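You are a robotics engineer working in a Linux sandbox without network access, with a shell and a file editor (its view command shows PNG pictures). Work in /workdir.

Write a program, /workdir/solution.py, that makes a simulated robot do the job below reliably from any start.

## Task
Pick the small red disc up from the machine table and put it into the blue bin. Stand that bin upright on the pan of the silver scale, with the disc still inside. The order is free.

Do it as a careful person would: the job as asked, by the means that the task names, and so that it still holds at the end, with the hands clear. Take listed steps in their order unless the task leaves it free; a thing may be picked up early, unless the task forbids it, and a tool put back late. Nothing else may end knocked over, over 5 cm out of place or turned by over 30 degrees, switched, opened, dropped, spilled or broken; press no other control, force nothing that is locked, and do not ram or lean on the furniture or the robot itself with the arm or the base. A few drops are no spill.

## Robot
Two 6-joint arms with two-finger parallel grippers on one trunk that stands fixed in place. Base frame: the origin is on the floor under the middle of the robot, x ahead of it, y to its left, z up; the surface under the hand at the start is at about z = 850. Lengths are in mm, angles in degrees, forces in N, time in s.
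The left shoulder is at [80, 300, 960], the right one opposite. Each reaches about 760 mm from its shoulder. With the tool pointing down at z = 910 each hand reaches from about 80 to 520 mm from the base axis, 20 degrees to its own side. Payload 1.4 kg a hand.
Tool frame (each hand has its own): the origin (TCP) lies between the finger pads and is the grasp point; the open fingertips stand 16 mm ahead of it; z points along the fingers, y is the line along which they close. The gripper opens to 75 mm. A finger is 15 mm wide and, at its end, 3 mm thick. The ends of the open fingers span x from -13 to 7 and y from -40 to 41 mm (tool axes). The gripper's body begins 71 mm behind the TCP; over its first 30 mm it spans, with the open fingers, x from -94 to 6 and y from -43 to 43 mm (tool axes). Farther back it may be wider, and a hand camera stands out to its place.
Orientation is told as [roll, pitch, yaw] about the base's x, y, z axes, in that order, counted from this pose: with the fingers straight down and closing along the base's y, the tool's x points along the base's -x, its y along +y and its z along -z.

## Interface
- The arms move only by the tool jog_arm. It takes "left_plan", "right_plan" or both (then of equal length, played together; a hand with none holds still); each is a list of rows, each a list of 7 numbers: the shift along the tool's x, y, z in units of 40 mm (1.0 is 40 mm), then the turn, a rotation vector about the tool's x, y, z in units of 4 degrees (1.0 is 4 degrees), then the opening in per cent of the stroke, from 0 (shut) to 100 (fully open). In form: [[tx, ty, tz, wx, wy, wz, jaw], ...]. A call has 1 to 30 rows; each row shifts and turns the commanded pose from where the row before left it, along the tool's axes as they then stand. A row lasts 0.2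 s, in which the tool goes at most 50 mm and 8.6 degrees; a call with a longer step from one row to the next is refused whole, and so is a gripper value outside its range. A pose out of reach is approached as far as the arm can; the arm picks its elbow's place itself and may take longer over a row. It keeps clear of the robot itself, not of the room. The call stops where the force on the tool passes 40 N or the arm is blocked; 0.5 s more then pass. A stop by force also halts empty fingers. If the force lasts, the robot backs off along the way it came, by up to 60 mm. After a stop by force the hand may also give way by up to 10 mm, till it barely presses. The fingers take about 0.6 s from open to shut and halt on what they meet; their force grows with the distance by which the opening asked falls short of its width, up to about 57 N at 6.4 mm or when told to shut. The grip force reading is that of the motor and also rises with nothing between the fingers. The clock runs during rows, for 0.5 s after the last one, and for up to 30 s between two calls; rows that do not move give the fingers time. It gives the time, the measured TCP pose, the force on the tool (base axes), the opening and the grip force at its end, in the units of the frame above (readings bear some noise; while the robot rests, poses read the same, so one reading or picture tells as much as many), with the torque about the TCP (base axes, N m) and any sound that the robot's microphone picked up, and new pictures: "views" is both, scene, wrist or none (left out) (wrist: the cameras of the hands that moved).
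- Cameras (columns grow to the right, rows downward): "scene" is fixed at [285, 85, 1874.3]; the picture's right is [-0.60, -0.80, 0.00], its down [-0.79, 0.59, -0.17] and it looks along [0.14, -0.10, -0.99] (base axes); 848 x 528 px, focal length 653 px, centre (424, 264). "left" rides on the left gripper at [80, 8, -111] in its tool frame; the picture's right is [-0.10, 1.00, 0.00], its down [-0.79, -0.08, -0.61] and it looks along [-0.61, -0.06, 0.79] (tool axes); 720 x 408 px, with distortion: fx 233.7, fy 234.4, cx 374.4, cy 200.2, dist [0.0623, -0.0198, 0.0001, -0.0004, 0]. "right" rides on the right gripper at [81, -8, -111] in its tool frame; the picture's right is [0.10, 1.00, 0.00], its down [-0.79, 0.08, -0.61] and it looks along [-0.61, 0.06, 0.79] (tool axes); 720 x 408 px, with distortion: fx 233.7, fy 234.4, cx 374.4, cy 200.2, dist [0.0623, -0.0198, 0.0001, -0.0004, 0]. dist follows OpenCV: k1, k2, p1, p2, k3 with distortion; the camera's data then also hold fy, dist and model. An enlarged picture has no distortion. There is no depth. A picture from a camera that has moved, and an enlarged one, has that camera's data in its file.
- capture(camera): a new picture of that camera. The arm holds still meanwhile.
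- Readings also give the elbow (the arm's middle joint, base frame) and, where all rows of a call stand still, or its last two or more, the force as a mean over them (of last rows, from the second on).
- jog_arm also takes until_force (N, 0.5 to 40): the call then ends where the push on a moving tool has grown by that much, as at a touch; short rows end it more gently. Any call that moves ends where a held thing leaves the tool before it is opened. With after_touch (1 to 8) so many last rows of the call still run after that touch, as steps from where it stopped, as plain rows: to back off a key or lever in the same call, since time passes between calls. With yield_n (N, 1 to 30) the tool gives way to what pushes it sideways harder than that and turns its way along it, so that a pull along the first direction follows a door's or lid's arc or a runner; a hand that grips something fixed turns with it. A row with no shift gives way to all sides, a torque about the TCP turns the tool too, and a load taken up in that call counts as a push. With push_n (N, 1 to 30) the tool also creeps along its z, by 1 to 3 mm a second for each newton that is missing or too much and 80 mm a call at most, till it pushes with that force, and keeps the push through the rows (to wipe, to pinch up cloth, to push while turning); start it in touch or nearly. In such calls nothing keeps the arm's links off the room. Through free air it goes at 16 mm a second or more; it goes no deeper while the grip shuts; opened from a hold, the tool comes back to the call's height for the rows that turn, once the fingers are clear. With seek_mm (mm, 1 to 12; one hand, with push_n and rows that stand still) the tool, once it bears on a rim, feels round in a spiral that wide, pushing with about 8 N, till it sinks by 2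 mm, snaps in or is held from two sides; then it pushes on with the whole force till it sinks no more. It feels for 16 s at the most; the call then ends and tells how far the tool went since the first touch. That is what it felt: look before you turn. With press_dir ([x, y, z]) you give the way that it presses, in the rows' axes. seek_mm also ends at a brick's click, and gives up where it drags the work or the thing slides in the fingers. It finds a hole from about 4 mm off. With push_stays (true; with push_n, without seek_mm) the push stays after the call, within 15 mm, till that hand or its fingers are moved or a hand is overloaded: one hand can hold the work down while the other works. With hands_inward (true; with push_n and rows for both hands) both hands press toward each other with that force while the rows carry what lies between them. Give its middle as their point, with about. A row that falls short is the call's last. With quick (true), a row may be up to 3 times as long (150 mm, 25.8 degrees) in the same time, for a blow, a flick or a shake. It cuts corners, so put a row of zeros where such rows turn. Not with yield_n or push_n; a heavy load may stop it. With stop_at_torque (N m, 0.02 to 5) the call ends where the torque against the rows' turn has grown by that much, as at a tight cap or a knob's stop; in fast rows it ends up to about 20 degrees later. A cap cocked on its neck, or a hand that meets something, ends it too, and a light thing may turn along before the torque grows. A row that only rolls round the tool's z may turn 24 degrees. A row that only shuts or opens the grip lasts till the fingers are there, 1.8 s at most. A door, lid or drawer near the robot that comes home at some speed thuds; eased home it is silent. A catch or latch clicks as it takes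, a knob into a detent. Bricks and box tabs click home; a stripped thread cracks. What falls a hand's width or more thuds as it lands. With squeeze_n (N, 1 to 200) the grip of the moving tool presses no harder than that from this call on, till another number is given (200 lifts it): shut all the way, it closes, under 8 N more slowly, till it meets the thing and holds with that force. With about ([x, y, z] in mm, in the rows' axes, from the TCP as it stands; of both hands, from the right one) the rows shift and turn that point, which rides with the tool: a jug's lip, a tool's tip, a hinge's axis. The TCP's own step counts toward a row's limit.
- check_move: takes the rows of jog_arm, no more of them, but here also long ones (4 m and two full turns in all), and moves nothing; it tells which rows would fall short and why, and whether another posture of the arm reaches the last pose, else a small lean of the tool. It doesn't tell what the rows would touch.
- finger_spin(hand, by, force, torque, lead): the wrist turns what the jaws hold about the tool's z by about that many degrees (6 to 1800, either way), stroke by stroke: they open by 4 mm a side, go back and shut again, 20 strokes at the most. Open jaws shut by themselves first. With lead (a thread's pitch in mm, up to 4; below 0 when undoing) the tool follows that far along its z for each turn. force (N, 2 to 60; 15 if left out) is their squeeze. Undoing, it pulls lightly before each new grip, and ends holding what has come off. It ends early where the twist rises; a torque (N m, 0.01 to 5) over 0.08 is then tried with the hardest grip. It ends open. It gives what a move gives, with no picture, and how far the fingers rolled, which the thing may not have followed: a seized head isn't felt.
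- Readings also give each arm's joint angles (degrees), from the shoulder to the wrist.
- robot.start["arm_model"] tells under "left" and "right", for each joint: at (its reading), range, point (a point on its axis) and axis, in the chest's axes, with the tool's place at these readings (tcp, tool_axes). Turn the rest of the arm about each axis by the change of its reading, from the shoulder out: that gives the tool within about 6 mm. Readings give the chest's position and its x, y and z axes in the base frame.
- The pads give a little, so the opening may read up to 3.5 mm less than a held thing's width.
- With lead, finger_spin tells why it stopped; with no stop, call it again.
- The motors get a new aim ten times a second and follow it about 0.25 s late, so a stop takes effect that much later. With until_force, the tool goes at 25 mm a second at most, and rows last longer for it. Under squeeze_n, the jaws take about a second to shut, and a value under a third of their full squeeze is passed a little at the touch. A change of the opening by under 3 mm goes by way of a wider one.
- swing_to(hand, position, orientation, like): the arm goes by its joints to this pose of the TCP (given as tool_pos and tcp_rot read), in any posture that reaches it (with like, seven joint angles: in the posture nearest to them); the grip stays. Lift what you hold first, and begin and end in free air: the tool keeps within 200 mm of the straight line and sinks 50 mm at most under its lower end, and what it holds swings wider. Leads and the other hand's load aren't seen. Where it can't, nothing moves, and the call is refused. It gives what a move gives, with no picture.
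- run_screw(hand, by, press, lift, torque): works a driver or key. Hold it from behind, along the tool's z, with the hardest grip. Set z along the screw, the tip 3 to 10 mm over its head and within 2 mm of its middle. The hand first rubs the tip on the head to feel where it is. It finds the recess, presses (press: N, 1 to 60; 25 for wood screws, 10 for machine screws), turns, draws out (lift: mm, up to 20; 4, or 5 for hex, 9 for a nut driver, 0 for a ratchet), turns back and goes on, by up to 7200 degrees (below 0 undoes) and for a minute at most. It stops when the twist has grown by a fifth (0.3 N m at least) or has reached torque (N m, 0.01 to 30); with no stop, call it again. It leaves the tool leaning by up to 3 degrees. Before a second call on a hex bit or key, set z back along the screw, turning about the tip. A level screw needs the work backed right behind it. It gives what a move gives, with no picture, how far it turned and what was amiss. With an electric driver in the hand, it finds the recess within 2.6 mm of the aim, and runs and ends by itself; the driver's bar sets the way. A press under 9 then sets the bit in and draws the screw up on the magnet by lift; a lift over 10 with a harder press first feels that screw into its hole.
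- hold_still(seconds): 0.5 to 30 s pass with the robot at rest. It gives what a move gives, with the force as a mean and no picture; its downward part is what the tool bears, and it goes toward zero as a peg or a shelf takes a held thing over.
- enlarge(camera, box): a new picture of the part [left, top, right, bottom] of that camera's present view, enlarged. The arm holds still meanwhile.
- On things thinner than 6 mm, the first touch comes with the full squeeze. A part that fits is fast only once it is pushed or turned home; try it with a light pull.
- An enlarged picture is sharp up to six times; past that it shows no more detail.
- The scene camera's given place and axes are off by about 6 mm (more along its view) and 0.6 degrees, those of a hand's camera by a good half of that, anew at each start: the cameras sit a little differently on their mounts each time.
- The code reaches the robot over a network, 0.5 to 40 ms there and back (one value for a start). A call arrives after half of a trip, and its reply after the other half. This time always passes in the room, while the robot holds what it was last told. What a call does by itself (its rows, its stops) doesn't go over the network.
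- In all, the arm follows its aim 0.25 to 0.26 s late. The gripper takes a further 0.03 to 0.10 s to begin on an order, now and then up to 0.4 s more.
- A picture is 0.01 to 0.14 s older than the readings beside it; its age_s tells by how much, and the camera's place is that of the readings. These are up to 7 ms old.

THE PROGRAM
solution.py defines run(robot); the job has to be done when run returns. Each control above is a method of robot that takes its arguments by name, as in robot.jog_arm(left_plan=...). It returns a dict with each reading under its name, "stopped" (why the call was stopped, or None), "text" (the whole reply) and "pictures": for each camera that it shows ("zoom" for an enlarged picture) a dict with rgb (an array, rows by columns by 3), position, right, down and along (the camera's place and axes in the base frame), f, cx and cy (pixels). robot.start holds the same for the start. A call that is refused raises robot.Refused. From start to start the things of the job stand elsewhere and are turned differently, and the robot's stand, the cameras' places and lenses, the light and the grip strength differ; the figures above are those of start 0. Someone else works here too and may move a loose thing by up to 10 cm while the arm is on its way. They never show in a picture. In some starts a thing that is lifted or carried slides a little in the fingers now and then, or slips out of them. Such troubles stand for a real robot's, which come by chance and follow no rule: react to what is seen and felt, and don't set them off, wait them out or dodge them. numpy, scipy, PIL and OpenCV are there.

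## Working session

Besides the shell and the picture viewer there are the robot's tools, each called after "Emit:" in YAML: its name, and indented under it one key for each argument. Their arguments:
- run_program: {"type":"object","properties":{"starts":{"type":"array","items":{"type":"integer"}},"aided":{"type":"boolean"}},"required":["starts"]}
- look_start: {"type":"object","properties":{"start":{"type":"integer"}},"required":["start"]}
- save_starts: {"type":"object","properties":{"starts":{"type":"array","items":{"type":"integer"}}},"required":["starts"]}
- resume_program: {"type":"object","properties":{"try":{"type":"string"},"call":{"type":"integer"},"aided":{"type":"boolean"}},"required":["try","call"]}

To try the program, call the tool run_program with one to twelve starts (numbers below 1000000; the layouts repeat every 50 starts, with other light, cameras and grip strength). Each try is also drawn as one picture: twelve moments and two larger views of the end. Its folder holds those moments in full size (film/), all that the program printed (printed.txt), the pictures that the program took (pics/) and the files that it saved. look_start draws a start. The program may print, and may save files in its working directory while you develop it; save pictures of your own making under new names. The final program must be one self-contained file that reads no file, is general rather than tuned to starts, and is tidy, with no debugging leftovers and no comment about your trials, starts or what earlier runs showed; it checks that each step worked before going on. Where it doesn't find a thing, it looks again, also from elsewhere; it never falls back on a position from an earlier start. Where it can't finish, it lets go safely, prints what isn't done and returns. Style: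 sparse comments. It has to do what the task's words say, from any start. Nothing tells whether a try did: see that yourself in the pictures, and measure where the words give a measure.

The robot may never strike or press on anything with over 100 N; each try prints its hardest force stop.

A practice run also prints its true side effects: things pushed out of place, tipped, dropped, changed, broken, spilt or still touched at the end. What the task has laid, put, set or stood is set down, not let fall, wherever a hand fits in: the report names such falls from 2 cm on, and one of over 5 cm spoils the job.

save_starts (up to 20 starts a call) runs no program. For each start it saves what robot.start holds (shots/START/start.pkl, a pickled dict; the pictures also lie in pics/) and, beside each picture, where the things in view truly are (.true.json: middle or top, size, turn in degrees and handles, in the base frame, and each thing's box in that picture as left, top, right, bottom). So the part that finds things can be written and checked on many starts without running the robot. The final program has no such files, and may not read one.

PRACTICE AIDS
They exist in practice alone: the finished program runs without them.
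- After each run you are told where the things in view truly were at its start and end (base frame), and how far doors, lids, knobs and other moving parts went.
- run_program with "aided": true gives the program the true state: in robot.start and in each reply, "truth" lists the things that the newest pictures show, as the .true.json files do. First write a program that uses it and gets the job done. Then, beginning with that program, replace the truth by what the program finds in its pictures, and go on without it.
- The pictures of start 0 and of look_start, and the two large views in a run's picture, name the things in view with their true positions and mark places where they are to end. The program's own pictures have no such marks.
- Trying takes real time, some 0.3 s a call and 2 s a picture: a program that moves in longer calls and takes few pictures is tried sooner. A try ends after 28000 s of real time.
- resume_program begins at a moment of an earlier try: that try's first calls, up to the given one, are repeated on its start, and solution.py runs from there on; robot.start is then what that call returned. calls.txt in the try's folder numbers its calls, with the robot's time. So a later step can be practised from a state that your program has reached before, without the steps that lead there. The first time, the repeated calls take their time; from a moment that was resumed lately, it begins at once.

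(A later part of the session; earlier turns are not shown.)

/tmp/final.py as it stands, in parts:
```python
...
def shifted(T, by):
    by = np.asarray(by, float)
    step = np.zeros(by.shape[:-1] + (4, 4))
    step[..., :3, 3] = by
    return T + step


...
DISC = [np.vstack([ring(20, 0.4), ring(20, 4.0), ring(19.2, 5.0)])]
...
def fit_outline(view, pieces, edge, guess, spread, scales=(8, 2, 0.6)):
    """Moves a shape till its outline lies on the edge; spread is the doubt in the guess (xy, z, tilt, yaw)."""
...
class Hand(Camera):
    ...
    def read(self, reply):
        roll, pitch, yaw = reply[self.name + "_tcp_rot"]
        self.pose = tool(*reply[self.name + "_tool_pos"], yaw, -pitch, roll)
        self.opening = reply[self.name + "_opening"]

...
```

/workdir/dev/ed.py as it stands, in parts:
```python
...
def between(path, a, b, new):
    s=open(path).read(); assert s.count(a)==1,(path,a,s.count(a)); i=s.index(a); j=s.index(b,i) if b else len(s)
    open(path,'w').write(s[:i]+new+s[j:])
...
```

```bash
cd /workdir && sed -n 330,760p solution.py
```

```text
RELEASES, RELEASE_COSTS = release_poses()


def release_costs(hand, bins):
    T = bins[..., None, :, :] @ RELEASES
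    return RELEASE_COSTS + reach_cost(hand, T) + shortfall(hand.reach(shifted(T, [0, 0, 40])), 0, 20)


def plan_release(hand, bin_pose):
    cost = release_costs(hand, bin_pose) + failure_cost(hand, bin_pose @ RELEASES)
    return Choice(cost.min(), hand, RELEASES[cost.argmin()])


def plan_disc(hands, layout):
    """Picking the disc and putting it into the bin; the goal is the release in the bin's frame."""
    choices = []
    for hand in hands:
        release = plan_release(hand, layout.bin)
        if np.isfinite(release.cost):
            pick = plan_pick(hand, layout)
            choices.append(Choice(pick.cost + release.cost, hand, pick.grip, release.grip))
    return cheapest(choices)


def wall_grips():
    """The ways to pinch a side wall or the back wall of the bin, in the bin's frame."""
    wall, along, way, tilt = grid((-1, 0, 1), (-44, -32, -16, 0, 16, 32), (0, 180), range(10, 76, 5))
    side = wall != 0
    x, y = np.where(side, 47.5 * wall, along * 0.5), np.where(side, along, 62)
    T = tool(x, y, BIN_RIM - np.interp(tilt, (35, 65), (26, 8)), way + 90 * side, tilt)
    points = hand_points(WALL_OPENING)
    room = np.min([bin_distance(apply(T @ pose(z=-back), points)).min(-1) for back in (0, 25, 50)], 0)
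    cost = shortfall(room, 8, 16) + ((tilt - 22) / 28) ** 2 + 1.5 * (along / 36) ** 2 + 0.5 * ~side
    return T[np.isfinite(cost)], cost[np.isfinite(cost)]


WALL_GRIPS, WALL_GRIP_COSTS = wall_grips()


def holding_costs(hand, bins):
    """For each pose of the bin and each grip, the cost of holding it there and at carrying height."""
    T = bins[..., None, :, :] @ WALL_GRIPS
    lifted = shifted(T, np.multiply.outer(TABLE_Z + CARRY_HEIGHT - bins[..., None, 2, 3], [0, 0, 1]))
    camera = apply(T, [(102, 0, -104), (102, 0, -134)])[..., 2].min(-1) - TABLE_Z
    return (reach_cost(hand, T) + shortfall(hand.reach(lifted), 2, 20) + shortfall(camera, 12, 35)
            + shortfall(hand.reach(T @ pose(z=-50)), 4, 20))


def plan_carries(hands, starts, goals, goal_costs):
    """For each start, the best way to carry the bin from there to one of the goals."""
    best = [Choice() for _ in starts]
    for hand in hands:
        taking = holding_costs(hand, starts) + WALL_GRIP_COSTS + failure_cost(hand, starts[:, None] @ WALL_GRIPS)
        leaving = holding_costs(hand, goals) + goal_costs[:, None]
        for i, start in enumerate(starts):
            cost = taking[i] + leaving + (wrap(yaw_of(goals) - yaw_of(start))[:, None] / 110) ** 2
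            if cost.size and cost.min() < best[i].cost:
                goal, grip = np.unravel_index(cost.argmin(), cost.shape)
                best[i] = Choice(cost.min(), hand, WALL_GRIPS[grip], goals[goal])
    return best


def pan_places(scale):
    """Poses of the bin on the pan; those in its middle and square to it cost least."""
    nearer, side, yaw = grid((0, 8, 16, 26, 38), (0, 1), range(0, 360, 15))
    way = np.array([shoulder(name) for name in HANDS])[side.astype(int)] - scale[:3, 3]
    way = way * [1, 1, 0] / np.linalg.norm(way[:, :2], axis=1, keepdims=True)
    places = shifted(scale @ pose(yaw=yaw), way * nearer[:, None])
    button = shortfall(gap_to(places, apply(scale, [TARE_BUTTON])[0]), 12, 30)
    return places, (nearer / 8) ** 2 + (wrap(yaw, 90) / 30) ** 2 + 2 * button


def off_table_cost(layout, outlines):
    """The cost of lying outside the stretch of table that is known, or close to the machine."""
    to_scale = np.linalg.inv(layout.scale)
    known, outlines = apply(to_scale, layout.table)[:, :2], apply(to_scale, outlines)[..., :2]
    inside = np.minimum(outlines - known.min(0), known.max(0) - outlines).min((1, 2))
    return shortfall(inside, -20, 5) + shortfall(FREE_DEPTH - outlines[..., 0].max(1), 0, 20)


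def table_places(layout):
    """Free poses of the bin on the table near where it stands."""
    dx, dy, yaw = grid(range(-140, 141, 35), range(-140, 141, 35), range(0, 360, 15))
    places = pose(*layout.bin[:2, 3], TABLE_Z, yaw_of(layout.scale)) @ pose(dx, dy, 0, yaw)
    cost = off_table_cost(layout, apply(places, BIN_OUTLINE)) + np.hypot(dx, dy) / 150
    cost += 2 * shortfall(clearance(places, BIN_OUTLINE, scale_distance, layout.scale), 15, 35)
    for thing in [*layout.others] + [layout.disc] * (not layout.disc_in_bin()):
        cost += 2 * shortfall(gap_to(places, thing[:3, 3]), 40, 70)
    return places[np.isfinite(cost)], cost[np.isfinite(cost)]


def plan_put_back(hand, layout, grip):
    """The pose of the hand that lays the disc down on a free spot near where it came from."""
    dx, dy = grid(range(-140, 141, 20), range(-140, 141, 20))
    spots = shifted(layout.disc, np.stack([dx, dy, 0 * dx], 1))
    costs = [off_table_cost(layout, apply(spots, DISC[0])), reach_cost(hand, spots @ grip)]
    costs += [room_cost(shifted(spots @ grip, [0, 0, up]), hand_points(PICK_OPENING), layout) for up in (0, 40)]
    return spots[np.argmin(np.minimum(costs, DEAD_END_COST).sum(0) + np.hypot(dx, dy) / 100)] @ grip


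def plan_room_for_disc(hands, layout, places, costs):
    """The best of the places for the bin, with the cost of then putting the disc into it."""
    bare = replace(layout, bin=pose(z=-1000))
    hoped = np.min([plan_pick(hand, bare).cost + release_costs(hand, places).min(-1) for hand in hands], 0)
    for _ in range(25):
        staged = plan_carries(hands, layout.bin[None], places, costs + hoped)[0]
        if not np.isfinite(staged.cost):
            break
        same = (places == staged.goal).all((1, 2))
        exact = plan_disc(hands, replace(layout, bin=staged.goal)).cost
        if exact <= hoped[same].min() + 0.3:
            return staged
        hoped[same] = exact
    return Choice()


def plan_next(hands, layout):
    """The next step, as "disc" or "bin" and how; the bin is set down on the way where that makes the rest easier."""
    pans, pan_costs = pan_places(layout.scale)
    direct = plan_carries(hands, layout.bin[None], pans, pan_costs)[0]
    if layout.disc_in_bin():
        step, total = ("bin", direct), direct.cost
    else:
        step = "disc", plan_disc(hands, layout)
        total = step[1].cost + (0 if layout.bin_on_pan() else min(direct.cost, DEAD_END_COST))
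    if total < 2 * EXTRA_STEP_COST:
        return step

    places, costs = table_places(layout)
    costs += [choice.cost for choice in plan_carries(hands, places, pans, pan_costs)]
    if layout.disc_in_bin():
        staged = plan_carries(hands, layout.bin[None], places, costs)[0]
    else:
        costs = np.r_[np.minimum(costs, DEAD_END_COST), pan_costs - EXTRA_STEP_COST / 2]
        staged = plan_room_for_disc(hands, layout, np.vstack([places, pans]), costs)
    return ("bin", staged) if staged.cost + EXTRA_STEP_COST < total else step


# ---------------------------------------------------------------- vision

class View:
    """An undistorted picture with its camera."""

    def __init__(self, picture, offset=0.0):
        self.rgb = np.asarray(picture["rgb"])
        self.origin = np.asarray(picture["position"], float) + offset
        self.axes = np.array([picture["right"], picture["down"], picture["along"]], float)
        self.f = float(picture["f"])
        self.centre = np.array([picture["cx"], picture["cy"]]) - 0.5

    def moved(self, motion):
        view = copy.copy(self)
        view.origin, view.axes = apply(motion, [self.origin])[0], self.axes @ motion[:3, :3].T
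        return view

    def project(self, points):
        p = (np.asarray(points, float) - self.origin) @ self.axes.T
        return self.centre + self.f * p[..., :2] / np.maximum(p[..., 2:], 1.0)

    def on_level(self, pixel, z):
        ray = np.insert((np.asarray(pixel) - self.centre) / self.f, 2, 1.0, axis=-1) @ self.axes
        return self.origin + ray * (z - self.origin[2]) / ray[..., 2:]

    def mm_per_pixel(self, point):
        return np.maximum((point - self.origin) @ self.axes[2], 1.0) / self.f

    def sample(self, points):
        pixels = self.project(points).astype(np.float32)
        return cv2.remap(self.rgb, pixels[..., 0], pixels[..., 1], cv2.INTER_LINEAR, borderMode=cv2.BORDER_REPLICATE)

    def from_above(self, frame, half_size, step):
        """The xy plane of a frame, with rows along x and columns along y."""
        x, y = np.meshgrid(*[np.arange(-h, h + step / 2, step) for h in half_size], indexing="ij")
        return self.sample(apply(frame, np.stack([x, y, 0 * x], -1)))


RED, BLUE = 0, 2


def purity(rgb, channel):
    smooth = cv2.GaussianBlur(rgb.astype(np.float32), (0, 0), 0.8)
    return (smooth[..., channel] - np.delete(smooth, channel, -1).max(-1)) / (smooth[..., channel] + 6)


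def colour_mask(rgb, channel):
    mask = purity(rgb, channel) > 0.42
    if channel == RED:
        red, green, blue = np.moveaxis(rgb.astype(float), -1, 0)
        mask &= green - blue < 0.3 * (red - blue)
    return cv2.morphologyEx(mask.astype(np.uint8), cv2.MORPH_CLOSE, np.ones((3, 3), np.uint8))


def blobs(view, channel, z):
    """Patches of a colour as (area in mm2, middle on the level z), the largest first."""
    _, _, stats, middles = cv2.connectedComponentsWithStats(colour_mask(view.rgb, channel))
    found = []
    for pixels, middle in zip(stats[1:, cv2.CC_STAT_AREA], middles[1:]):
        point = view.on_level(middle, z)
        if pixels >= 10 and 200 < point[0] < 950 and abs(point[1]) < 750:
            found.append((pixels * view.mm_per_pixel(point) ** 2, point))
    return sorted(found, key=lambda blob: -blob[0])


def colour_edge(view, channel):
    """Sub-pixel points on the sharp outer border of a colour."""
    level, mask = purity(view.rgb, channel), colour_mask(view.rgb, channel)
    contours = cv2.findContours(mask, cv2.RETR_EXTERNAL, cv2.CHAIN_APPROX_NONE)[0]
    largest = max(map(cv2.contourArea, contours), default=0)
    steps = np.arange(-4, 4.1, 0.5)
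    edges = [np.zeros((0, 2))]
    for contour in contours:
        if cv2.contourArea(contour) < max(200, 0.04 * largest):
            continue
        points = contour[:, 0].astype(float)
        normals = (np.roll(points, -4, 0) - np.roll(points, 4, 0))[:, ::-1] * [-1, 1]
        normals /= np.linalg.norm(normals, axis=1, keepdims=True) + 1e-9
        across = points[:, None] + normals[:, None] * steps[:, None]
        profile = map_coordinates(level, [across[..., 1], across[..., 0]], order=1, mode="nearest")
        inner, outer = profile[:, :3].mean(1, keepdims=True), profile[:, -3:].mean(1, keepdims=True)
        outer = np.maximum(outer, -0.1)
        offset = np.clip((profile - outer) / np.maximum(inner - outer, 1e-3), 0, 1).sum(1, keepdims=True) * 0.5 - 4.25
        inside = ((points > 4) & (points < np.array(mask.shape[::-1]) - 5)).all(1)
        edges.append((points + normals * offset)[inside & (inner - outer > 0.25)[:, 0]])
    return np.vstack(edges)


def convex_part(edge, within):
    """The points that lie near the convex hull of them all."""
    if len(edge) < 3:
        return edge
    hull = cv2.convexHull(edge.astype(np.float32))
    return edge[np.array([cv2.pointPolygonTest(hull, point, True) for point in edge.tolist()]) < within]


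def outline_distance(view, pieces, T, pixels):
    """Signed distance in pixels from the outline of a union of convex pieces."""
    distance = np.full(len(pixels), np.inf)
    for piece in pieces:
        corners = view.project(apply(T, piece))
        hull = corners[cv2.convexHull(corners.astype(np.float32), returnPoints=False)[:, 0]]
        normals = (np.roll(hull, -1, 0) - hull)[:, ::-1] * [1, -1]
        normals /= np.linalg.norm(normals, axis=1, keepdims=True) + 1e-9
        distance = np.minimum(distance, (pixels @ normals.T - (hull * normals).sum(1)).max(1))
    return distance


@dataclass
class Fit:
    pose: np.ndarray
    match: float = 0.0
    length: float = 0.0


def fit_outline(view, pieces, edge, guess, spread, scales=(8, 2, 0.6)):
    """Moves a shape till its outline lies on the edge; spread is the doubt in the guess (xy, z, tilt, yaw)."""
    if len(edge) < 40:
        return Fit(guess)
    size = view.mm_per_pixel(guess[:3, 3])
    sample = edge[np.linspace(0, len(edge) - 1, 200).astype(int)]
    doubt = np.repeat(spread, (2, 1, 2, 1))

    def moved(x):
        return turned(shifted(guess, x[:3]), x[3:])

    def residuals(x, scale):
        miss = outline_distance(view, pieces, moved(x), sample) * size / scale
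        return np.r_[np.sign(miss) * np.sqrt(np.log1p(miss ** 2)), x / doubt]

    x = np.zeros(6)
    for scale in scales:
        x = least_squares(residuals, x, args=(scale,), ftol=1e-3, xtol=1e-4, max_nfev=25).x
    miss = outline_distance(view, pieces, moved(x), sample) * size
    match = np.mean(np.exp(-0.5 * (miss / 0.8) ** 2))
    return Fit(moved(x), match, match * len(edge) * size)


def onto_level(view, T, z):
    """The pose slid along the line of sight to the height z."""
    return shifted(T, view.on_level(view.project(T[:3, 3]), z) - T[:3, 3])


def stray_blue(view, bin_pose, slack, spot):
    """The area of blue, in mm2, that shows around the spot and can't be the bin at this pose."""
    pixels = np.argwhere(colour_mask(view.rgb, BLUE))[::4, ::-1]
    sights = np.array([view.on_level(pixels, bin_pose[2, 3] + height) for height in np.linspace(0, BIN_RIM, 16)])
    stray = box_distance(apply(np.linalg.inv(bin_pose), sights), *BIN_BOX).min(0) > slack
    stray &= np.linalg.norm(sights[0] - spot[:3, 3], axis=1) < 200
    return 4 * np.sum(view.mm_per_pixel(sights[0][stray]) ** 2)


def dark_discs(view):
    """Dark round things of the red disc's size on the table."""
    step, frame, half = 2.0, pose(550, 0, TABLE_Z + 4), np.array([300, 560])
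    top = view.from_above(frame, half, step).max(-1).astype(np.float32)
    inner = cv2.dilate(top, cv2.getStructuringElement(cv2.MORPH_ELLIPSE, (15, 15)))
    around = np.sort([np.roll(top, np.round(p[:2] / step).astype(int), (0, 1)) for p in ring(27, 0, 16)], 0)[4]
    middles = cv2.connectedComponentsWithStats((inner < 0.65 * around).astype(np.uint8))[3][1:, ::-1] * step - half
    return [shifted(frame, [*middle, -4]) for middle in middles if (abs(middle) < half - 30).all()]


def scale_marks():
    """Points with normals on the scale's outline, its display and its button."""
    def rounded(middle, half, radius):
        a = np.radians(np.arange(0, 360, 15) + 7.5)
        arc = np.stack([np.cos(a), np.sin(a)], 1)
        points = chain(middle + np.sign(arc) * (np.array(half) - radius) + radius * arc, 4)
        normals = (np.roll(points, -1, 0) - np.roll(points, 1, 0))[:, ::-1] * [1, -1]
        return points, normals / np.linalg.norm(normals, axis=1, keepdims=True)

    return rounded((-18, 0), (109.3, 84.3), 18), rounded((-104, 0), (12, 30), 1), rounded(TARE_BUTTON[:2], (9, 9), 9)


SCALE_OUTLINE, SCALE_DISPLAY, SCALE_BUTTON = scale_marks()
PAN_POINTS = grid(range(-75, 60, 12), range(-66, 67, 12)).T


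class EdgeMap:
    """The edges on the level of the pan around a point, as directions of doubled angle."""

    def __init__(self, view, middle, half_size, step, blur):
        self.step, self.corner = step, np.asarray(middle[:2]) - half_size
        top = view.from_above(pose(middle[0], middle[1], PAN_Z), half_size, step)
        dx, dy = np.gradient(cv2.GaussianBlur(np.log(top.astype(np.float32).mean(-1) + 15), (0, 0), 0.6))
        weight = 1 / (dx ** 2 + dy ** 2 + 0.025 ** 2)
        self.field = [cv2.GaussianBlur(part * weight, (0, 0), blur) for part in (dx ** 2 - dy ** 2, 2 * dx * dy)]
        bare = 1 - cv2.dilate(colour_mask(top, BLUE), np.ones((7, 7), np.uint8))
        self.clutter = cv2.GaussianBlur(((dx ** 2 + dy ** 2) * weight * bare) ** 2, (0, 0), 6 / step)

    def at(self, image, points):
        return map_coordinates(image, np.moveaxis((points - self.corner) / self.step, -1, 0), order=1, mode="nearest")

    def support(self, marks, x, y, yaw):
        turn = pose(yaw=yaw)[:2, :2]
        points, (nx, ny) = marks[0] @ turn.T + [x, y], turn @ marks[1].T
        cosine, sine = (self.at(part, points) for part in self.field)
        return np.mean(cosine * (nx ** 2 - ny ** 2) + sine * 2 * nx * ny)

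    def score(self, place):
        clutter = self.at(self.clutter, PAN_POINTS @ pose(yaw=place[2])[:2, :2].T + place[:2]).mean()
        return sum(weight * self.support(marks, *place)
                   for weight, marks in ((0.6, SCALE_OUTLINE), (0.2, SCALE_DISPLAY), (0.2, SCALE_BUTTON))) - clutter

    def refine(self, place, size):
        simplex = np.vstack([place, place + np.diag([size, size, size / 2])])
        best = minimize(lambda p: -self.score(p), place, method="Nelder-Mead",
                        options={"initial_simplex": simplex, "xatol": 0.2, "fatol": 1e-3})
        return -best.fun, best.x


def scale_guesses(view):
    """Scores and places (x, y, yaw) where the picture may show the scale, the likeliest first."""
    edges = EdgeMap(view, (600, 0), (400, 660), 2.0, 1.2)
    middle, reach_px = np.array([-18.0, 0.0]), 72
    clutter = cv2.blur(edges.clutter, (55, 55))[reach_px:-reach_px, reach_px:-reach_px]
    peaks = []
    for yaw in range(0, 180, 4):
        turn = pose(yaw=yaw)[:2, :2]
        cells = tuple(np.round((SCALE_OUTLINE[0] - middle) @ turn.T / edges.step).astype(int).T + reach_px)
        nx, ny = turn @ SCALE_OUTLINE[1].T
        response = -0.7 * clutter
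        for field, weights in zip(edges.field, (nx ** 2 - ny ** 2, 2 * nx * ny)):
            kernel = np.zeros((2 * reach_px + 1,) * 2, np.float32)
            np.add.at(kernel, cells, weights / len(weights))
            response = response + cv2.matchTemplate(field, kernel, cv2.TM_CCORR)
        for cell in np.argwhere((response == cv2.dilate(response, np.ones((9, 9), np.uint8))) & (response > 0.1)):
            peaks.append((response[tuple(cell)], edges.corner + (cell + reach_px) * edges.step, yaw))
    places = [np.append(centre - pose(yaw=yaw + flip)[:2, :2] @ middle, yaw + flip)
              for _, centre, yaw in sorted(peaks, key=lambda peak: -peak[0])[:40] for flip in (0, 180)]
    places = sorted(places, key=lambda place: -edges.score(place))[:6]
    return sorted((edges.refine(place, 3) for place in places), key=lambda fit: -fit[0])


def find_scale(view, last=None):
    """The scale's pose, or None; where it was last seen, less of it needs to show."""
    fits = [fit for fit in scale_guesses(view)[:1] if fit[0] > 0.28]
    if last is not None:
        fit = EdgeMap(view, last[:3, 3], (190, 190), 2.0, 1.2).refine(np.append(last[:2, 3], yaw_of(last)), 2)
        fits += [fit] * bool(fit[0] > 0.15)
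    if not fits:
        return None
    x, y, yaw = max(fits, key=lambda fit: fit[0])[1]
    return pose(x, y, PAN_Z, yaw)


def fingertips(view, tcp, opening):
    """Where the two fingertips show on the plane of the fingers' straight edge, or None."""
    step, tips = 0.2, []
    for side in (-1, 1):
        y, z = np.meshgrid(side * (opening / 2 + 1) + np.arange(-20, 20, step), np.arange(-18, 28, step))
        rgb = view.sample(apply(tcp, np.stack([np.full_like(y, 7), y, z], -1))).astype(float)
        patch = rgb.max(-1) + 2 * np.maximum(np.ptp(rgb, axis=-1) - 15, 0)
        dark, light = np.percentile(patch[:40], 15), np.percentile(patch[130:], 30)
        _, labels = cv2.connectedComponents((patch < (dark + light) / 2).astype(np.uint8))
        top = labels[0][labels[0] > 0]
        if light < 1.6 * dark or not len(top):
            return None
        finger = labels == np.bincount(top).argmax()
        widths = finger.sum(1) * step
        end = np.flatnonzero(widths > 1.2).max()
        if not (90 < end < len(widths) - 10 and widths[end - 8] < 6 and 4 < widths[end - 50] < 13):
            return None
        tips.append((7, y[end - 8][finger[end - 8]].mean(), z[end, 0]))
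    return np.array(tips)


# ---------------------------------------------------------------- cameras

def around(T, low, high, margin):
    return apply(T, grid(*zip(np.asarray(low) - margin, np.asarray(high) + margin)).T)


def standing(view, edge, seen, scale):
    """The bin that is seen, put down on the table, on the scale or leaning on the scale's edge."""
    feet = grid((-45, -20, 0, 20, 45), (-43, -15, 8, 30, 59), (0,)).T
    seen = onto_level(view, seen, (TABLE_Z + PAN_Z) / 2)
    raised = on_scale(scale, apply(seen, feet))
    if raised.any() and raised.mean() < 0.6 and tilt_of(seen) > 6:
        gaps = apply(seen, feet)[:, 2] - np.where(raised, PAN_Z, TABLE_Z)
        return onto_level(view, seen, seen[2, 3] - gaps.min())
    upright = onto_level(view, pose(*seen[:3, 3], yaw_of(seen)), PAN_Z if raised.mean() > 0.5 else TABLE_Z)
    fit = fit_outline(view, BIN, edge, upright, (15, 0.01, 0.01, 5), (3, 0.8))
    return fit.pose


class Camera:
    """A camera that finds the disc and the bin in enlarged pictures."""

    def __init__(self, robot, name):
        self.robot, self.name = robot, name
```

```bash
cd /workdir && sed -n 760,1370p solution.py
```

```text
        self.robot, self.name = robot, name
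        self.picture = robot.start["pictures"][name]

    def plain_view(self):
        return View(self.picture)

    def misplacement(self):
        return np.zeros(3)

    def overview(self):
        return View(self.robot.capture(camera=self.name)["pictures"][self.name])

    def enlarge(self, box):
        reply = self.robot.enlarge(camera=self.name, box=[int(v) for v in box])
        return View(reply["pictures"]["zoom"], self.misplacement())

    def look(self, points):
        plain = self.plain_view()
        pixels, size = plain.project(points), np.array(plain.rgb.shape[1::-1])
        low = np.clip(pixels.min(0), 0, size - 40)
        return self.enlarge([*low, *np.clip(pixels.max(0), low + 40, size)])

    def edge(self, view, channel):
        """The border of a colour, without the stretches where the disc and the bin hide each other."""
        edge = colour_edge(view, channel)
        if channel == BLUE:
            red = cv2.dilate(colour_mask(view.rgb, RED), np.ones((15, 15), np.uint8))
            edge = edge[map_coordinates(red, edge.T[::-1], order=0) == 0]
        return edge

    def fit_disc(self, view, guess):
        spots = [point for area, point in blobs(view, RED, guess[2, 3] + 3) if area > 100]
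        if not spots:
            return Fit(guess)
        spot = min(spots, key=lambda point: np.linalg.norm(point - guess[:3, 3]))
        edge = self.edge(view, RED)
        size = view.mm_per_pixel(spot)
        edge = convex_part(edge[np.linalg.norm(edge - view.project(spot), axis=1) * size < 40], 0.4 / size)
        fit = fit_outline(view, DISC, edge, shifted(guess, spot - [0, 0, 3] - guess[:3, 3]), (25, 25, 5, 0.1), (3, 0.5))
        return fit

    def find_disc(self, guess, doubt):
        """The disc near where it is expected, or None."""
        fit = self.fit_disc(self.look(around(guess, (-20, -20, 0), (20, 20, 0), np.array([doubt, doubt, 5]))), guess)
        return fit.pose if fit.match > 0.7 and fit.length > 35 else None

    def find_bin(self, guess, doubt, others=()):
        """The bin near where it is expected, or else near one of the other poses, or None."""
        view = self.look(around(guess, *BIN_BOX, doubt))
        edge = self.edge(view, BLUE)
        fits = [fit_outline(view, BIN, edge, guess, (3, 3, 1, 1), (2, 0.7))]
        for start in (guess, *others):
            rough = fit_outline(view, BIN_HULL, edge, start, doubt / np.array([2, 4, 12, 8]), (doubt / 2, 4))
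            fits.append(fit_outline(view, BIN, edge, rough.pose, (3, 3, 1, 1), (2, 0.7)))
            if fits[-1].match > 0.82:
                break
        fit = max(fits, key=lambda fit: fit.match)
        return fit.pose if fit.match > 0.42 and fit.length > 100 else None

    def search_bin(self, overview, scale):
        """The bin, anywhere in the picture and turned any way, or None."""
        for area, point in blobs(overview, BLUE, TABLE_Z + 42):
            if not 4000 < area < 40000:
                continue
            middle = pose(*point[:2], TABLE_Z)
            view = self.look(around(middle, (-90, -90, 0), (90, 90, BIN_RIM), 15))
            edge = self.edge(view, BLUE)
            fits = [fit_outline(view, BIN, edge, start, (15, 15, 2, 30), (8, 2))
                    for start in middle @ pose(yaw=range(0, 360, 45))]
            likeliest = sorted(fits, key=lambda fit: -fit.match)[:3]
            fits = [fit_outline(view, BIN, edge, fit.pose @ pose(yaw=flip), (15, 15, 5, 5), (4, 1.5, 0.6))
                    for fit in likeliest for flip in (0, 180)]
            fit = max(fits, key=lambda fit: fit.match)
            if fit.match > 0.6 and fit.length > 150:
                return standing(view, edge, fit.pose, scale)
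        return None

    def search_disc(self, overview, bin_pose, scale):
        """The disc nearest to the bin, or None; one that the bin hides in part counts too."""
        spots = [point for area, point in blobs(overview, RED, bin_pose[2, 3] + 4) if 40 < area < 3000]
        for point in sorted(spots, key=lambda point: np.linalg.norm(point - bin_pose[:3, 3])):
            gap = gap_to(bin_pose, point)
            if gap > 450:
                break
            ground = PAN_Z if on_scale(scale, [point])[0] else TABLE_Z
            guess = pose(*point[:2], bin_pose[2, 3] + BIN_FLOOR if gap < 0 else ground)
            view = self.look(around(guess, (-50, -50, 0), (50, 50, 5), 0))
            fit = self.fit_disc(view, guess)
            if fit.length > (25 if gap < 70 else 70) and abs(fit.pose[2, 3] - guess[2, 3]) < 70:
                return pose(*onto_level(view, fit.pose, guess[2, 3])[:2, 3], guess[2, 3])
            if gap < 0:
                return guess
        return None


# ---------------------------------------------------------------- arms

def attitude(T):
    """The arguments of tool() that give this pose."""
    roll, pitch, yaw = Rotation.from_matrix((T @ FINGERS_DOWN)[:3, :3]).as_euler("xyz", degrees=True)
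    return np.array([*T[:3, 3], yaw, -pitch, roll])


class Hand(Camera):
    """One arm with its camera. Its poses are those of its readings, and so are the poses that it finds."""

    def __init__(self, robot, name):
        super().__init__(robot, name)
        self.read(robot.start)
        self.command = self.pose_at_start = self.pose
        self.jaw = min(self.opening, STROKE)
        self.lens_errors = []
        self.error = np.zeros((2, 3))  # shift and turn of the readings against the scene camera
        self.doubted = []
        self.adrift = False  # whether the arm's aim may differ from self.command
        self.failures = []
        self.rest = leaned(name, tool(270, 440 * HANDS[name], 1000, 20 * HANDS[name], 10))

    def read(self, reply):
        roll, pitch, yaw = reply[self.name + "_tcp_rot"]
        self.pose = tool(*reply[self.name + "_tool_pos"], yaw, -pitch, roll)
        self.opening = reply[self.name + "_opening"]

    def expect(self, T):
        """Where this arm's readings will find what the scene camera shows at T."""
        return shifted(turned(T, self.error[1]), self.error[0])

    def learn(self, surveyed, seen, name):
        """Takes the difference for the arm's error if it is small, or shows again though the thing has not moved."""
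        error = np.array([(seen - surveyed)[:3, 3], turn_between(surveyed, seen)])
        likely = [self.error] + [earlier for place, earlier in self.doubted if apart(place, surveyed) < 6]
        if not (np.linalg.norm(error - likely, axis=-1) < (30, 10)).all(-1).any():
            self.doubted.append((surveyed, error))
            raise Retry(f"the {name} is no longer where it was")
        self.error = error

    def reach(self, T):
        return reach(self.name, self.expect(T))

    def follow(self, path):
        """Runs through the poses, one a row."""
        for first in range(0, len(path), 30):
            part, rows = path[first:first + 30], []
            for before, T in zip([self.command] + part, part):
                step = np.linalg.inv(before) @ T
                turn = Rotation.from_matrix(step[:3, :3]).as_rotvec(degrees=True)
                rows.append([float(v) for v in (*step[:3, 3] / 40, *turn / 4, 100 * self.jaw / STROKE)])
            try:
                reply = self.robot.jog_arm(**{self.name + "_plan": rows})
            except self.robot.Refused as refusal:
                raise Retry(f"a move of the {self.name} hand was refused: {refusal}") from None
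            self.command = part[-1]
            self.read(reply)
            self.check(reply)

    def check(self, reply):
        lost = self.jaw == 0 and not self.holds()
        if lost:
            self.jaw = 5.0
        if "out of reach" in reply["text"]:
            self.command, self.adrift = shifted(self.pose, (self.command - self.pose)[:3, 3]), True
        if reply["stopped"] or np.linalg.norm((self.pose - self.command)[:3, 3]) > 30:
            self.command, self.adrift = self.pose, True
            raise Retry(f"the {self.name} hand was stopped: {reply['stopped'] or 'it fell short'}")
        if lost:
            raise Retry(f"the {self.name} hand holds nothing")

    def route(self, stations, speed, lean):
        """Rows along straight lines through the stations, easing in and out."""
        keys = [attitude(T) for T in [self.command] + stations]
        fine = np.vstack([np.linspace(a, b, 30) for a, b in zip(keys, keys[1:])])
        if lean:
            fine = np.array([attitude(leaned(self.name, tool(*key))) for key in fine])
            fine = np.vstack([keys[0], fine, keys[-1]])
        steps = np.diff(fine, axis=0)
        rows = np.maximum(np.linalg.norm(steps[:, :3], axis=1) / (0.2 * speed), abs(steps[:, 3:]).sum(1) / 6)
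        clock = np.r_[0, np.cumsum(rows + 1e-9)]
        pace = np.ones(int(np.ceil(clock[-1])) + 1)
        pace[[0, -1]] = 0.5
        ticks = np.cumsum(pace) / pace.sum() * clock[-1]
        return list(tool(*[np.interp(ticks, clock, column) for column in fine.T]))

    def move(self, *stations, speed=150, lean=False):
        self.follow(self.route(list(stations), speed, lean))

    def nudge(self, by, speed=60):
        self.move(shifted(self.command, by), speed=speed)

    def settle(self, goal, within=2.5, speed=70):
        """Goes to the goal in free air and takes up what the soft joints leave of the way."""
        self.move(goal, speed=speed)
        return self.trim(goal, within)

    def trim(self, goal, within):
        """Returns the distance that is left; within may differ along x, y and z."""
        for gain in (0.9, 0.9, 0.7, 0.5, 0.5):
            miss = (goal - self.pose)[:3, 3]
            if np.linalg.norm(miss / within) < 1 or np.linalg.norm((self.command - goal)[:3, 3]) > 16:
                break
            self.nudge(gain * miss)
        return np.linalg.norm((goal - self.pose)[:3, 3])

    def touch_down(self, height, beyond=25):
        """Sinks till the hand no longer follows its command, which should be near this height."""
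        self.nudge([0, 0, min(height - self.command[2, 3], 0)], speed=40)
        while self.pose[2, 3] > height - beyond:
            before = self.pose[2, 3]
            self.nudge([0, 0, -5])
            now = self.pose[2, 3]
            if before - now < 2 and now - self.command[2, 3] > (11 if now < height + 7 else 18):
                return
        raise Retry("there is nothing to set down on")

    def grip(self, opening):
        self.jaw = opening
        self.follow([self.command] * 4)

    def holds(self):
        return self.jaw == 0 and self.opening > 1

    def let_go(self, opening):
        """Opens the fingers, but only once what they hold stands on something."""
        if self.holds():
            with suppress(Retry):
                self.touch_down(self.pose[2, 3], self.pose[2, 3] - TABLE_Z + 20)
            self.grip(opening)

    def over(self, T, level):
        """The pose raised, and leaned where need be, till all of the hand is over a level."""
        raised = leaned(self.name, T)
        for _ in range(3):
            lowest = apply(raised, hand_points(STROKE))[:, 2].min()
            T = shifted(T, [0, 0, max(level - lowest, 0)])
            raised = leaned(self.name, T)
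        return raised

    def travel(self, goal, level, speed=170):
        """Rises over a level and goes to above the goal."""
        self.move(self.over(self.command, level), self.over(goal, level), speed=speed, lean=True)

    def park(self, level):
        if apart(self.command, self.rest) > 5:
            self.travel(self.rest, level)
        if self.adrift:
            x, y, z, yaw, tilt, roll = attitude(self.rest).tolist()
            with suppress(self.robot.Refused):
                self.read(self.robot.swing_to(hand=self.name, position=[x, y, z], orientation=[roll, -tilt, yaw]))
                self.command, self.adrift = self.rest, False

    def lookouts(self):
        """Poses from which the camera looks over the table."""
        return [pose(*shoulder(self.name), yaw * HANDS[self.name]) @ tool(340, 0, 90, 0, 10) for yaw in (-40, -5)]

    def plain_view(self):
        return View(self.picture).moved(self.pose @ np.linalg.inv(self.pose_at_start))

    def lens(self):
        return self.plain_view().origin + self.misplacement()

    def misplacement(self):
        return self.pose[:3, :3] @ np.median(self.lens_errors or [np.zeros(3)], 0)

    def overview(self):
        return self.enlarge([0, 0, *self.picture["rgb"].shape[1::-1]])

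    def calibrate(self):
        """Finds where the camera really sits from where it shows the open fingertips."""
        if len(self.lens_errors) == 3:
            return
        view = self.look(around(self.pose, (7, -40, -15), (7, 40, 25), np.array([0, 25, 10])))
        seen = fingertips(view, self.pose, self.opening)
        if seen is None:
            return
        lens, nominal = apply(np.linalg.inv(self.pose), [view.origin, self.plain_view().origin])
        true = np.array([(7, side * (self.opening / 2 + 0.9), 13.7) for side in (-1, 1)])
        across = [np.eye(3) - np.outer(ray, ray) / (ray @ ray) for ray in seen - lens]
        error = np.linalg.solve(sum(across), sum(a @ (tip - nominal) for a, tip in zip(across, true)))
        if np.linalg.norm(error) < 18:
            self.lens_errors.append(error)

    def edge(self, view, channel):
        """The border of a colour, without the stretches where the hand hides it."""
        points = hand_points(self.opening)
        near = points[(points[:, 0] < 10) & (points[:, 2] > -70)]
        pieces = [near[(near[:, 1] * side > 0) & (near[:, 2] > -65)] for side in (-1, 1)] + [near[near[:, 2] < -55]]
        edge = super().edge(view, channel)
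        margin = (3 if self.lens_errors else 8) / view.mm_per_pixel(self.pose[:3, 3])
        return edge[outline_distance(view, pieces, self.pose, edge) > margin] if len(edge) else edge


# ---------------------------------------------------------------- the steps

def still_there(before, seen, name, slack=14):
    if seen is None or np.linalg.norm((seen - before)[:3, 3]) > slack:
        raise Retry(f"the {name} is no longer where it was")
    return seen


def check_way_down(scene, hand, layout):
    """Makes sure that the bin has not been moved toward the disc, under the hand."""
    areas = (stray_blue(scene.overview(), layout.bin, 12, layout.disc),
             stray_blue(hand.overview(), hand.expect(layout.bin), 22, hand.expect(layout.disc)))
    if max(areas) > 250:
        raise Retry("the bin is no longer where it was")


def land_beside(hand, disc, grip):
    """Sets the open fingertips on the table on either side of the disc."""
    yaw, tilt = attitude(grip)[3:5]
    allowed = 0.35 * np.ptp(pad_zone(tilt)), 7.0
    drift = np.zeros(3)
    for highest in (3.5, 4.5, 6, 8):
        hand.settle(shifted(disc @ pose(z=10) @ grip, -drift), (3, 3, 6))
        hand.calibrate()
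        disc = shifted(disc, (still_there(disc, hand.find_disc(disc, 20), "disc") - disc)[:3, 3])
        hand.trim(shifted(disc @ pose(z=10) @ grip, -drift), (2, 2, 7))
        hand.touch_down((disc @ grip)[2, 3])
        seen = still_there(disc, hand.find_disc(disc, 20), "disc")[:3, 3]
        between = (hand.pose - disc @ grip + disc)[:3, 3] - [0, 0, 1]
        sight = seen - hand.lens()
        miss = between - hand.lens() - sight * (between - hand.lens())[2] / sight[2]
        if between[2] - seen[2] < highest and (abs(miss @ pose(yaw=yaw)[:3, :2]) < allowed).all():
            return
        drift += 0.6 * miss
        hand.move(leaned(hand.name, disc @ pose(z=30) @ grip, 3), speed=70)
    raise Retry("the fingertips did not come down beside the disc")


def pick_disc(scene, hand, layout, grip, level):
    hand.jaw = PICK_OPENING
    disc = hand.expect(layout.disc)
    hand.travel(disc @ grip @ pose(z=-80), level)
    hand.calibrate()
    disc = still_there(disc, hand.find_disc(disc, 60), "disc", 80)
    hand.learn(layout.disc, disc, "disc")
    if hand.reach(layout.disc @ grip) < 0:
        raise Retry("the disc is out of reach this way")
    check_way_down(scene, hand, layout)
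    hand.move(leaned(hand.name, disc @ grip @ pose(z=-36), 3), speed=80)
    hand.calibrate()
    check_way_down(scene, hand, layout)
    land_beside(hand, still_there(disc, hand.find_disc(disc, 25), "disc", 20), grip)
    hand.grip(0)
    if not 35.5 < hand.opening < 43:
        hand.grip(PICK_OPENING)
        raise Retry("the fingers missed the disc")
    hand.nudge([0, 0, 30])


def put_disc_in(hand, layout, release, level):
    """Lowers the held disc to the floor of the bin, watching the walls on the way."""
    def station(height):
        return leaned(hand.name, bin_pose @ pose(z=height) @ release, 2)

    bin_pose = hand.expect(layout.bin)
    hand.travel(bin_pose @ release, level)
    bin_pose = still_there(bin_pose, hand.find_bin(bin_pose, 28), "bin", 80)
    hand.learn(layout.bin, bin_pose, "bin")
    if hand.reach(layout.bin @ release) < -3:
        raise Retry("the bin's floor is out of reach this way")
    for height in (BIN_RIM, 40, 18):
        hand.settle(station(height), (2.5, 2.5, 8))
        bin_pose = still_there(bin_pose, hand.find_bin(bin_pose, 10), "bin")
    miss = hand.settle(station(0), (3, 3, 4))
    if miss > 10:
        raise Retry("the hand does not get down into the bin")
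    hand.grip(RELEASE_OPENING)
    layout.disc = layout.bin @ pose(z=BIN_FLOOR)
    hand.move(station(45), station(BIN_RIM + 10), speed=70)


def find_bin_again(scene, hand, layout, level):
    """Looks for the bin with the hand out of the way, yet over the table."""
    for place in sorted([layout.disc, layout.scale, *layout.others], key=lambda T: -T[1, 3] * HANDS[hand.name]):
        hand.travel(tool(*place[:3, 3], heading(hand.name, place), 15), level)
        seen = scene.search_bin(scene.overview(), layout.scale)
        if seen is not None:
            return seen
    return None


def move_disc(scene, layout, choice, level):
    """Takes the disc to the bin, also to one that has been moved meanwhile; failing that, lays it down again."""
    hand, release = choice.hand, choice.goal
    pick_disc(scene, hand, layout, choice.grip, level)
    for _ in range(3):
        try:
            return put_disc_in(hand, layout, release, level)
        except Retry as trouble:
            if not hand.holds():
                raise
            print(f"Looking again: {trouble}.")
        seen = find_bin_again(scene, hand, layout, level)
        if seen is None:
            break
        layout.bin = seen
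        way_in = plan_release(hand, layout.bin)
        if not np.isfinite(way_in.cost):
            break
        release = way_in.grip
    spot = hand.expect(plan_put_back(hand, layout, choice.grip))
    hand.travel(spot, level)
    hand.move(shifted(spot, [0, 0, 20]), speed=80, lean=True)
    hand.touch_down(spot[2, 3])
    hand.grip(PICK_OPENING)
    raise Retry(f"the {hand.name} hand can't bring the disc into the bin")


def take_bin(hand, layout, choice, level):
    """Pinches a wall of the bin; returns the bin's pose in the hand."""
    hand.jaw = WALL_OPENING
    bin_pose = hand.expect(layout.bin)
    hand.travel(bin_pose @ choice.grip @ pose(z=-70), level)
    hand.calibrate()
    bin_pose = still_there(bin_pose, hand.find_bin(bin_pose, 28), "bin", 80)
    hand.learn(layout.bin, bin_pose, "bin")
    if min(hand.reach(place @ choice.grip) for place in (layout.bin, choice.goal)) < -3:
        raise Retry("the bin is out of reach this way")
    for back in (45, 0):
        hand.settle(bin_pose @ choice.grip @ pose(z=-back), (4, 4, 8))
        hand.calibrate()
        bin_pose = still_there(bin_pose, hand.find_bin(bin_pose, 12), "bin", 20)
    miss = hand.trim(bin_pose @ choice.grip, 3)
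    if miss > 8:
        raise Retry("the fingers did not get round the bin's wall")
    hand.grip(0)
    if hand.opening > 16:
        hand.grip(WALL_OPENING)
        raise Retry("the fingers missed the bin's wall")
    return np.linalg.inv(hand.pose) @ bin_pose


def carry_way(start, goal, scale):
    """Places of the carried bin, in short legs that stay clear of the machine."""
    def forward(place):
        depth = apply(np.linalg.inv(scale) @ place, BIN_OUTLINE)[:, 0].max()
        return shifted(place, scale[:3, 0] * min(FREE_DEPTH - 8 - depth, 0))

    corners = [start, goal] if apart(start, goal) < 80 else [start, forward(start), forward(goal), goal]
    way = [np.append(start[:2, 3], yaw_of(start))]
    for corner in corners[1:]:
        step = np.append(corner[:2, 3] - way[-1][:2], wrap(yaw_of(corner) - way[-1][2]))
        legs = int(np.ceil(np.linalg.norm(step * [1, 1, 1.5]) / 75))
        way += list(way[-1] + np.outer(np.arange(1, legs + 1) / max(legs, 1), step))
    return [pose(x, y, TABLE_Z + CARRY_HEIGHT, yaw) for x, y, yaw in way]


class Carry:
    """The bin in a hand; the hand's camera follows how it hangs in the fingers."""

    def __init__(self, hand, held):
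        self.hand, self.held, self.passed = hand, held, []

    def tool_pose(self, place):
        return leaned(self.hand.name, self.hand.expect(place) @ np.linalg.inv(self.held), 1, 8)

    def watch(self):
        tcp = self.hand.pose
        hinge = np.cross([0, 0, 1], tcp[:3, 1]) * np.sign(self.held[1, 3])
        sagged = [shifted(turned(tcp, angle * hinge), [0, 0, -8]) @ self.held for angle in (10, 20, 32)]
        seen = self.hand.find_bin(tcp @ self.held, 20, sagged)
        if seen is None:
            seen = self.hand.find_bin(tcp @ self.held, 45, sagged)
        if seen is None:
            raise Retry("the bin has slipped")
        self.held = np.linalg.inv(tcp) @ seen

    def to(self, place):
        """Brings the bin to the place, and levels it there if it has slid."""
        self.passed.append(place)
        for _ in range(3):
            goal = self.tool_pose(place)
            self.hand.settle(goal, (8, 8, 6), speed=90)
            self.watch()
            if np.linalg.norm(turn_between(goal, self.tool_pose(place))) < 6:
                break

    def lined_up(self, scene, goal):
        """The goal, corrected by where the scene camera shows the carried bin."""
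        hand, here = self.hand, self.passed[-1]
        expected = shifted(here, (hand.pose @ self.held - hand.expect(here))[:3, 3])
        seen = scene.find_bin(expected, 20)
        if seen is None:
            return goal
        better = shifted(goal, (expected - onto_level(scene.plain_view(), seen, expected[2, 3]))[:3, 3])
        return better if apart(better, goal) < 25 and hand.reach(better @ np.linalg.inv(self.held)) > 4 else goal

    def back(self):
        self.hand.move(*[self.tool_pose(place) for place in self.passed[::-1]], speed=90)

    def set_down(self, place):
        self.hand.settle(self.tool_pose(shifted(place, [0, 0, 18])), (3, 3, 7))
        self.hand.touch_down(self.tool_pose(place)[2, 3])
        self.hand.grip(WALL_OPENING)


def move_bin(scene, layout, choice, level):
    hand = choice.hand
    carry = Carry(hand, take_bin(hand, layout, choice, level))
    try:
        for place in carry_way(layout.bin, choice.goal, layout.scale):
            carry.to(place)
        scale = find_scale(scene.overview(), layout.scale)
        if scale is not None and apart(scale, layout.scale) > 12:
            raise Retry("the scale is no longer where it was")
        carry.set_down(carry.lined_up(scene, choice.goal))
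    except Retry:
        if hand.holds():
            carry.back()
            carry.set_down(layout.bin)
        raise
    finally:
        hand.let_go(WALL_OPENING)
        hand.move(leaned(hand.name, hand.command @ pose(z=-60), 2, 10), speed=70)


# ---------------------------------------------------------------- the job

class Job:
    def __init__(self, robot):
        self.scene = Camera(robot, "scene")
        self.hands = [Hand(robot, name) for name in HANDS]
        self.layout = Layout()

    def level(self):
        """The height over which a hand clears the bin."""
        return (PAN_Z if self.layout.bin is None else self.layout.bin[2, 3]) + BIN_RIM + 30

    def park(self):
        for hand in self.hands:
            hand.let_go(RELEASE_OPENING)
            hand.park(self.level())

    def cameras(self):
        """The scene camera first; then it and a hand's camera, with that hand at other places."""
        yield self.scene
        for hand in self.hands:
            for lookout in hand.lookouts():
                hand.travel(lookout, self.level())
                yield from (self.scene, hand)
            hand.park(self.level())

    def survey(self):
        self.park()
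        last, found = self.layout, Layout()
        for camera in self.cameras():
            view = camera.overview()
            if found.scale is None:
                found.scale, found.others = find_scale(view, last.scale), dark_discs(view)
            if found.scale is None:
                continue
            seen = found.bin if camera is self.scene and found.bin is not None else camera.search_bin(view, found.scale)
            if seen is None:
                continue
            found.bin = seen if found.bin is None else found.bin
            disc = camera.search_disc(view, seen, found.scale)
            if disc is not None:
                found.disc = pose(*(found.bin @ np.linalg.inv(seen) @ disc)[:2, 3], disc[2, 3])
                break
        self.park()
        if found.bin is not None and found.disc is None and last.disc is not None and last.disc_in_bin():
            found.disc = found.bin @ pose(z=BIN_FLOOR)  # it lies nowhere else, so a wall of the bin hides it
        for name, thing in (("scale", found.scale), ("upright bin", found.bin), ("red disc", found.disc)):
            if thing is None:
                raise GiveUp(f"no {name} is to be seen")
        self.layout = replace(found, table=last.table + found.footprints())

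    def step(self):
        layout = self.layout
        move, choice = plan_next(self.hands, layout)
        if not np.isfinite(choice.cost):
            raise GiveUp(f"no hand has a way to move the {move}")
        if move == "bin" and choice.goal[2, 3] == layout.bin[2, 3] == PAN_Z and layout.disc_in_bin():
            if apart(choice.goal, layout.scale) > apart(layout.bin, layout.scale) - 5 and tilt_of(layout.bin) < 6:
                raise GiveUp("no hand reaches nearer to the middle of the pan")
        try:
            (move_disc if move == "disc" else move_bin)(self.scene, layout, choice, self.level())
        except Retry:
            choice.hand.failures.append(choice.hand.command)
            raise

    def run(self):
        for steps_left in range(MOST_STEPS, -1, -1):
            try:
                self.survey()
                if self.layout.disc_in_bin() and self.layout.bin_on_pan():
                    return
                if steps_left:
                    self.step()
            except Retry as trouble:
                print(f"Looking again: {trouble}.")
        raise GiveUp("too many steps have failed")

    def open_items(self):
        known = self.layout.bin is not None
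        items = {"the disc is not in the bin": known and self.layout.disc_in_bin(),
                 "the bin is not in the middle of the pan": known and self.layout.bin_on_pan()}
        return [item for item, done in items.items() if not done]


def run(robot):
    job = Job(robot)
    try:
        job.run()
        print("Done: the bin stands on the pan of the scale with the disc inside.")
    except GiveUp as reason:
        for _ in range(3):
            with suppress(Retry):
                job.park()
        print(f"Not done, as {reason}. When last seen: {'; '.join(job.open_items())}.")
```

```bash
cd /workdir && grep -n -A3 "fit = fit_outline(view, DISC" src/*.py; cat dev/ed.py
```

```text
src/d_hand.py:65:        fit = fit_outline(view, DISC, edge, shifted(guess, spot - [0, 0, 3] - guess[:3, 3]), (25, 25, 5, 0.1), (3, 0.5))
src/d_hand.py-66-        keep(view, edge, fit, 'disc')
src/d_hand.py-67-        log('disc', self.name, fit.pose[:3, 3], turn_between(np.eye(4), fit.pose), '%.2f %.0f' % (fit.match, fit.length))
src/d_hand.py-68-        return fit
def sub(path, old, new):
    s=open(path).read()
    assert s.count(old)==1, (path, old[:60], s.count(old))
    open(path,'w').write(s.replace(old,new))
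def between(path, a, b, new):
    s=open(path).read(); assert s.count(a)==1,(path,a,s.count(a)); i=s.index(a); j=s.index(b,i) if b else len(s)
    open(path,'w').write(s[:i]+new+s[j:])
A,B,C,D,E=['src/'+n+'.py' for n in ('a_geom','b_plan','c_vision','d_hand','e_job')]
```

```bash
cd /workdir && cp -r src src_v4 && python - <<'E'
exec(open('dev/ed.py').read())
between(D,"        fit = fit_outline(view, DISC, edge","\n    def find_disc","""        start = shifted(guess, spot - [0, 0, 3] - guess[:3, 3])
        return fit_outline(view, DISC, edge, start, (25, 25, 5, 0.1), (3, 0.5))
""")
E
python dev/final.py && grep -n -B8 -A6 "fit_outline(view, DISC" solution.py && python -c "import solution" && md5sum solution.py
```

```text
undefined set()
1370 lines; over 120: []
791-        spots = [point for area, point in blobs(view, RED, guess[2, 3] + 3) if area > 100]
792-        if not spots:
793-            return Fit(guess)
794-        spot = min(spots, key=lambda point: np.linalg.norm(point - guess[:3, 3]))
795-        edge = self.edge(view, RED)
796-        size = view.mm_per_pixel(spot)
797-        edge = convex_part(edge[np.linalg.norm(edge - view.project(spot), axis=1) * size < 40], 0.4 / size)
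798-        start = shifted(guess, spot - [0, 0, 3] - guess[:3, 3])
799:        return fit_outline(view, DISC, edge, start, (25, 25, 5, 0.1), (3, 0.5))
800-
801-    def find_disc(self, guess, doubt):
802-        """The disc near where it is expected, or None."""
803-        fit = self.fit_disc(self.look(around(guess, (-20, -20, 0), (20, 20, 0), np.array([doubt, doubt, 5]))), guess)
804-        return fit.pose if fit.match > 0.7 and fit.length > 35 else None
805-
58b19a622fddef40451c186c1a6a9e95  solution.py
```

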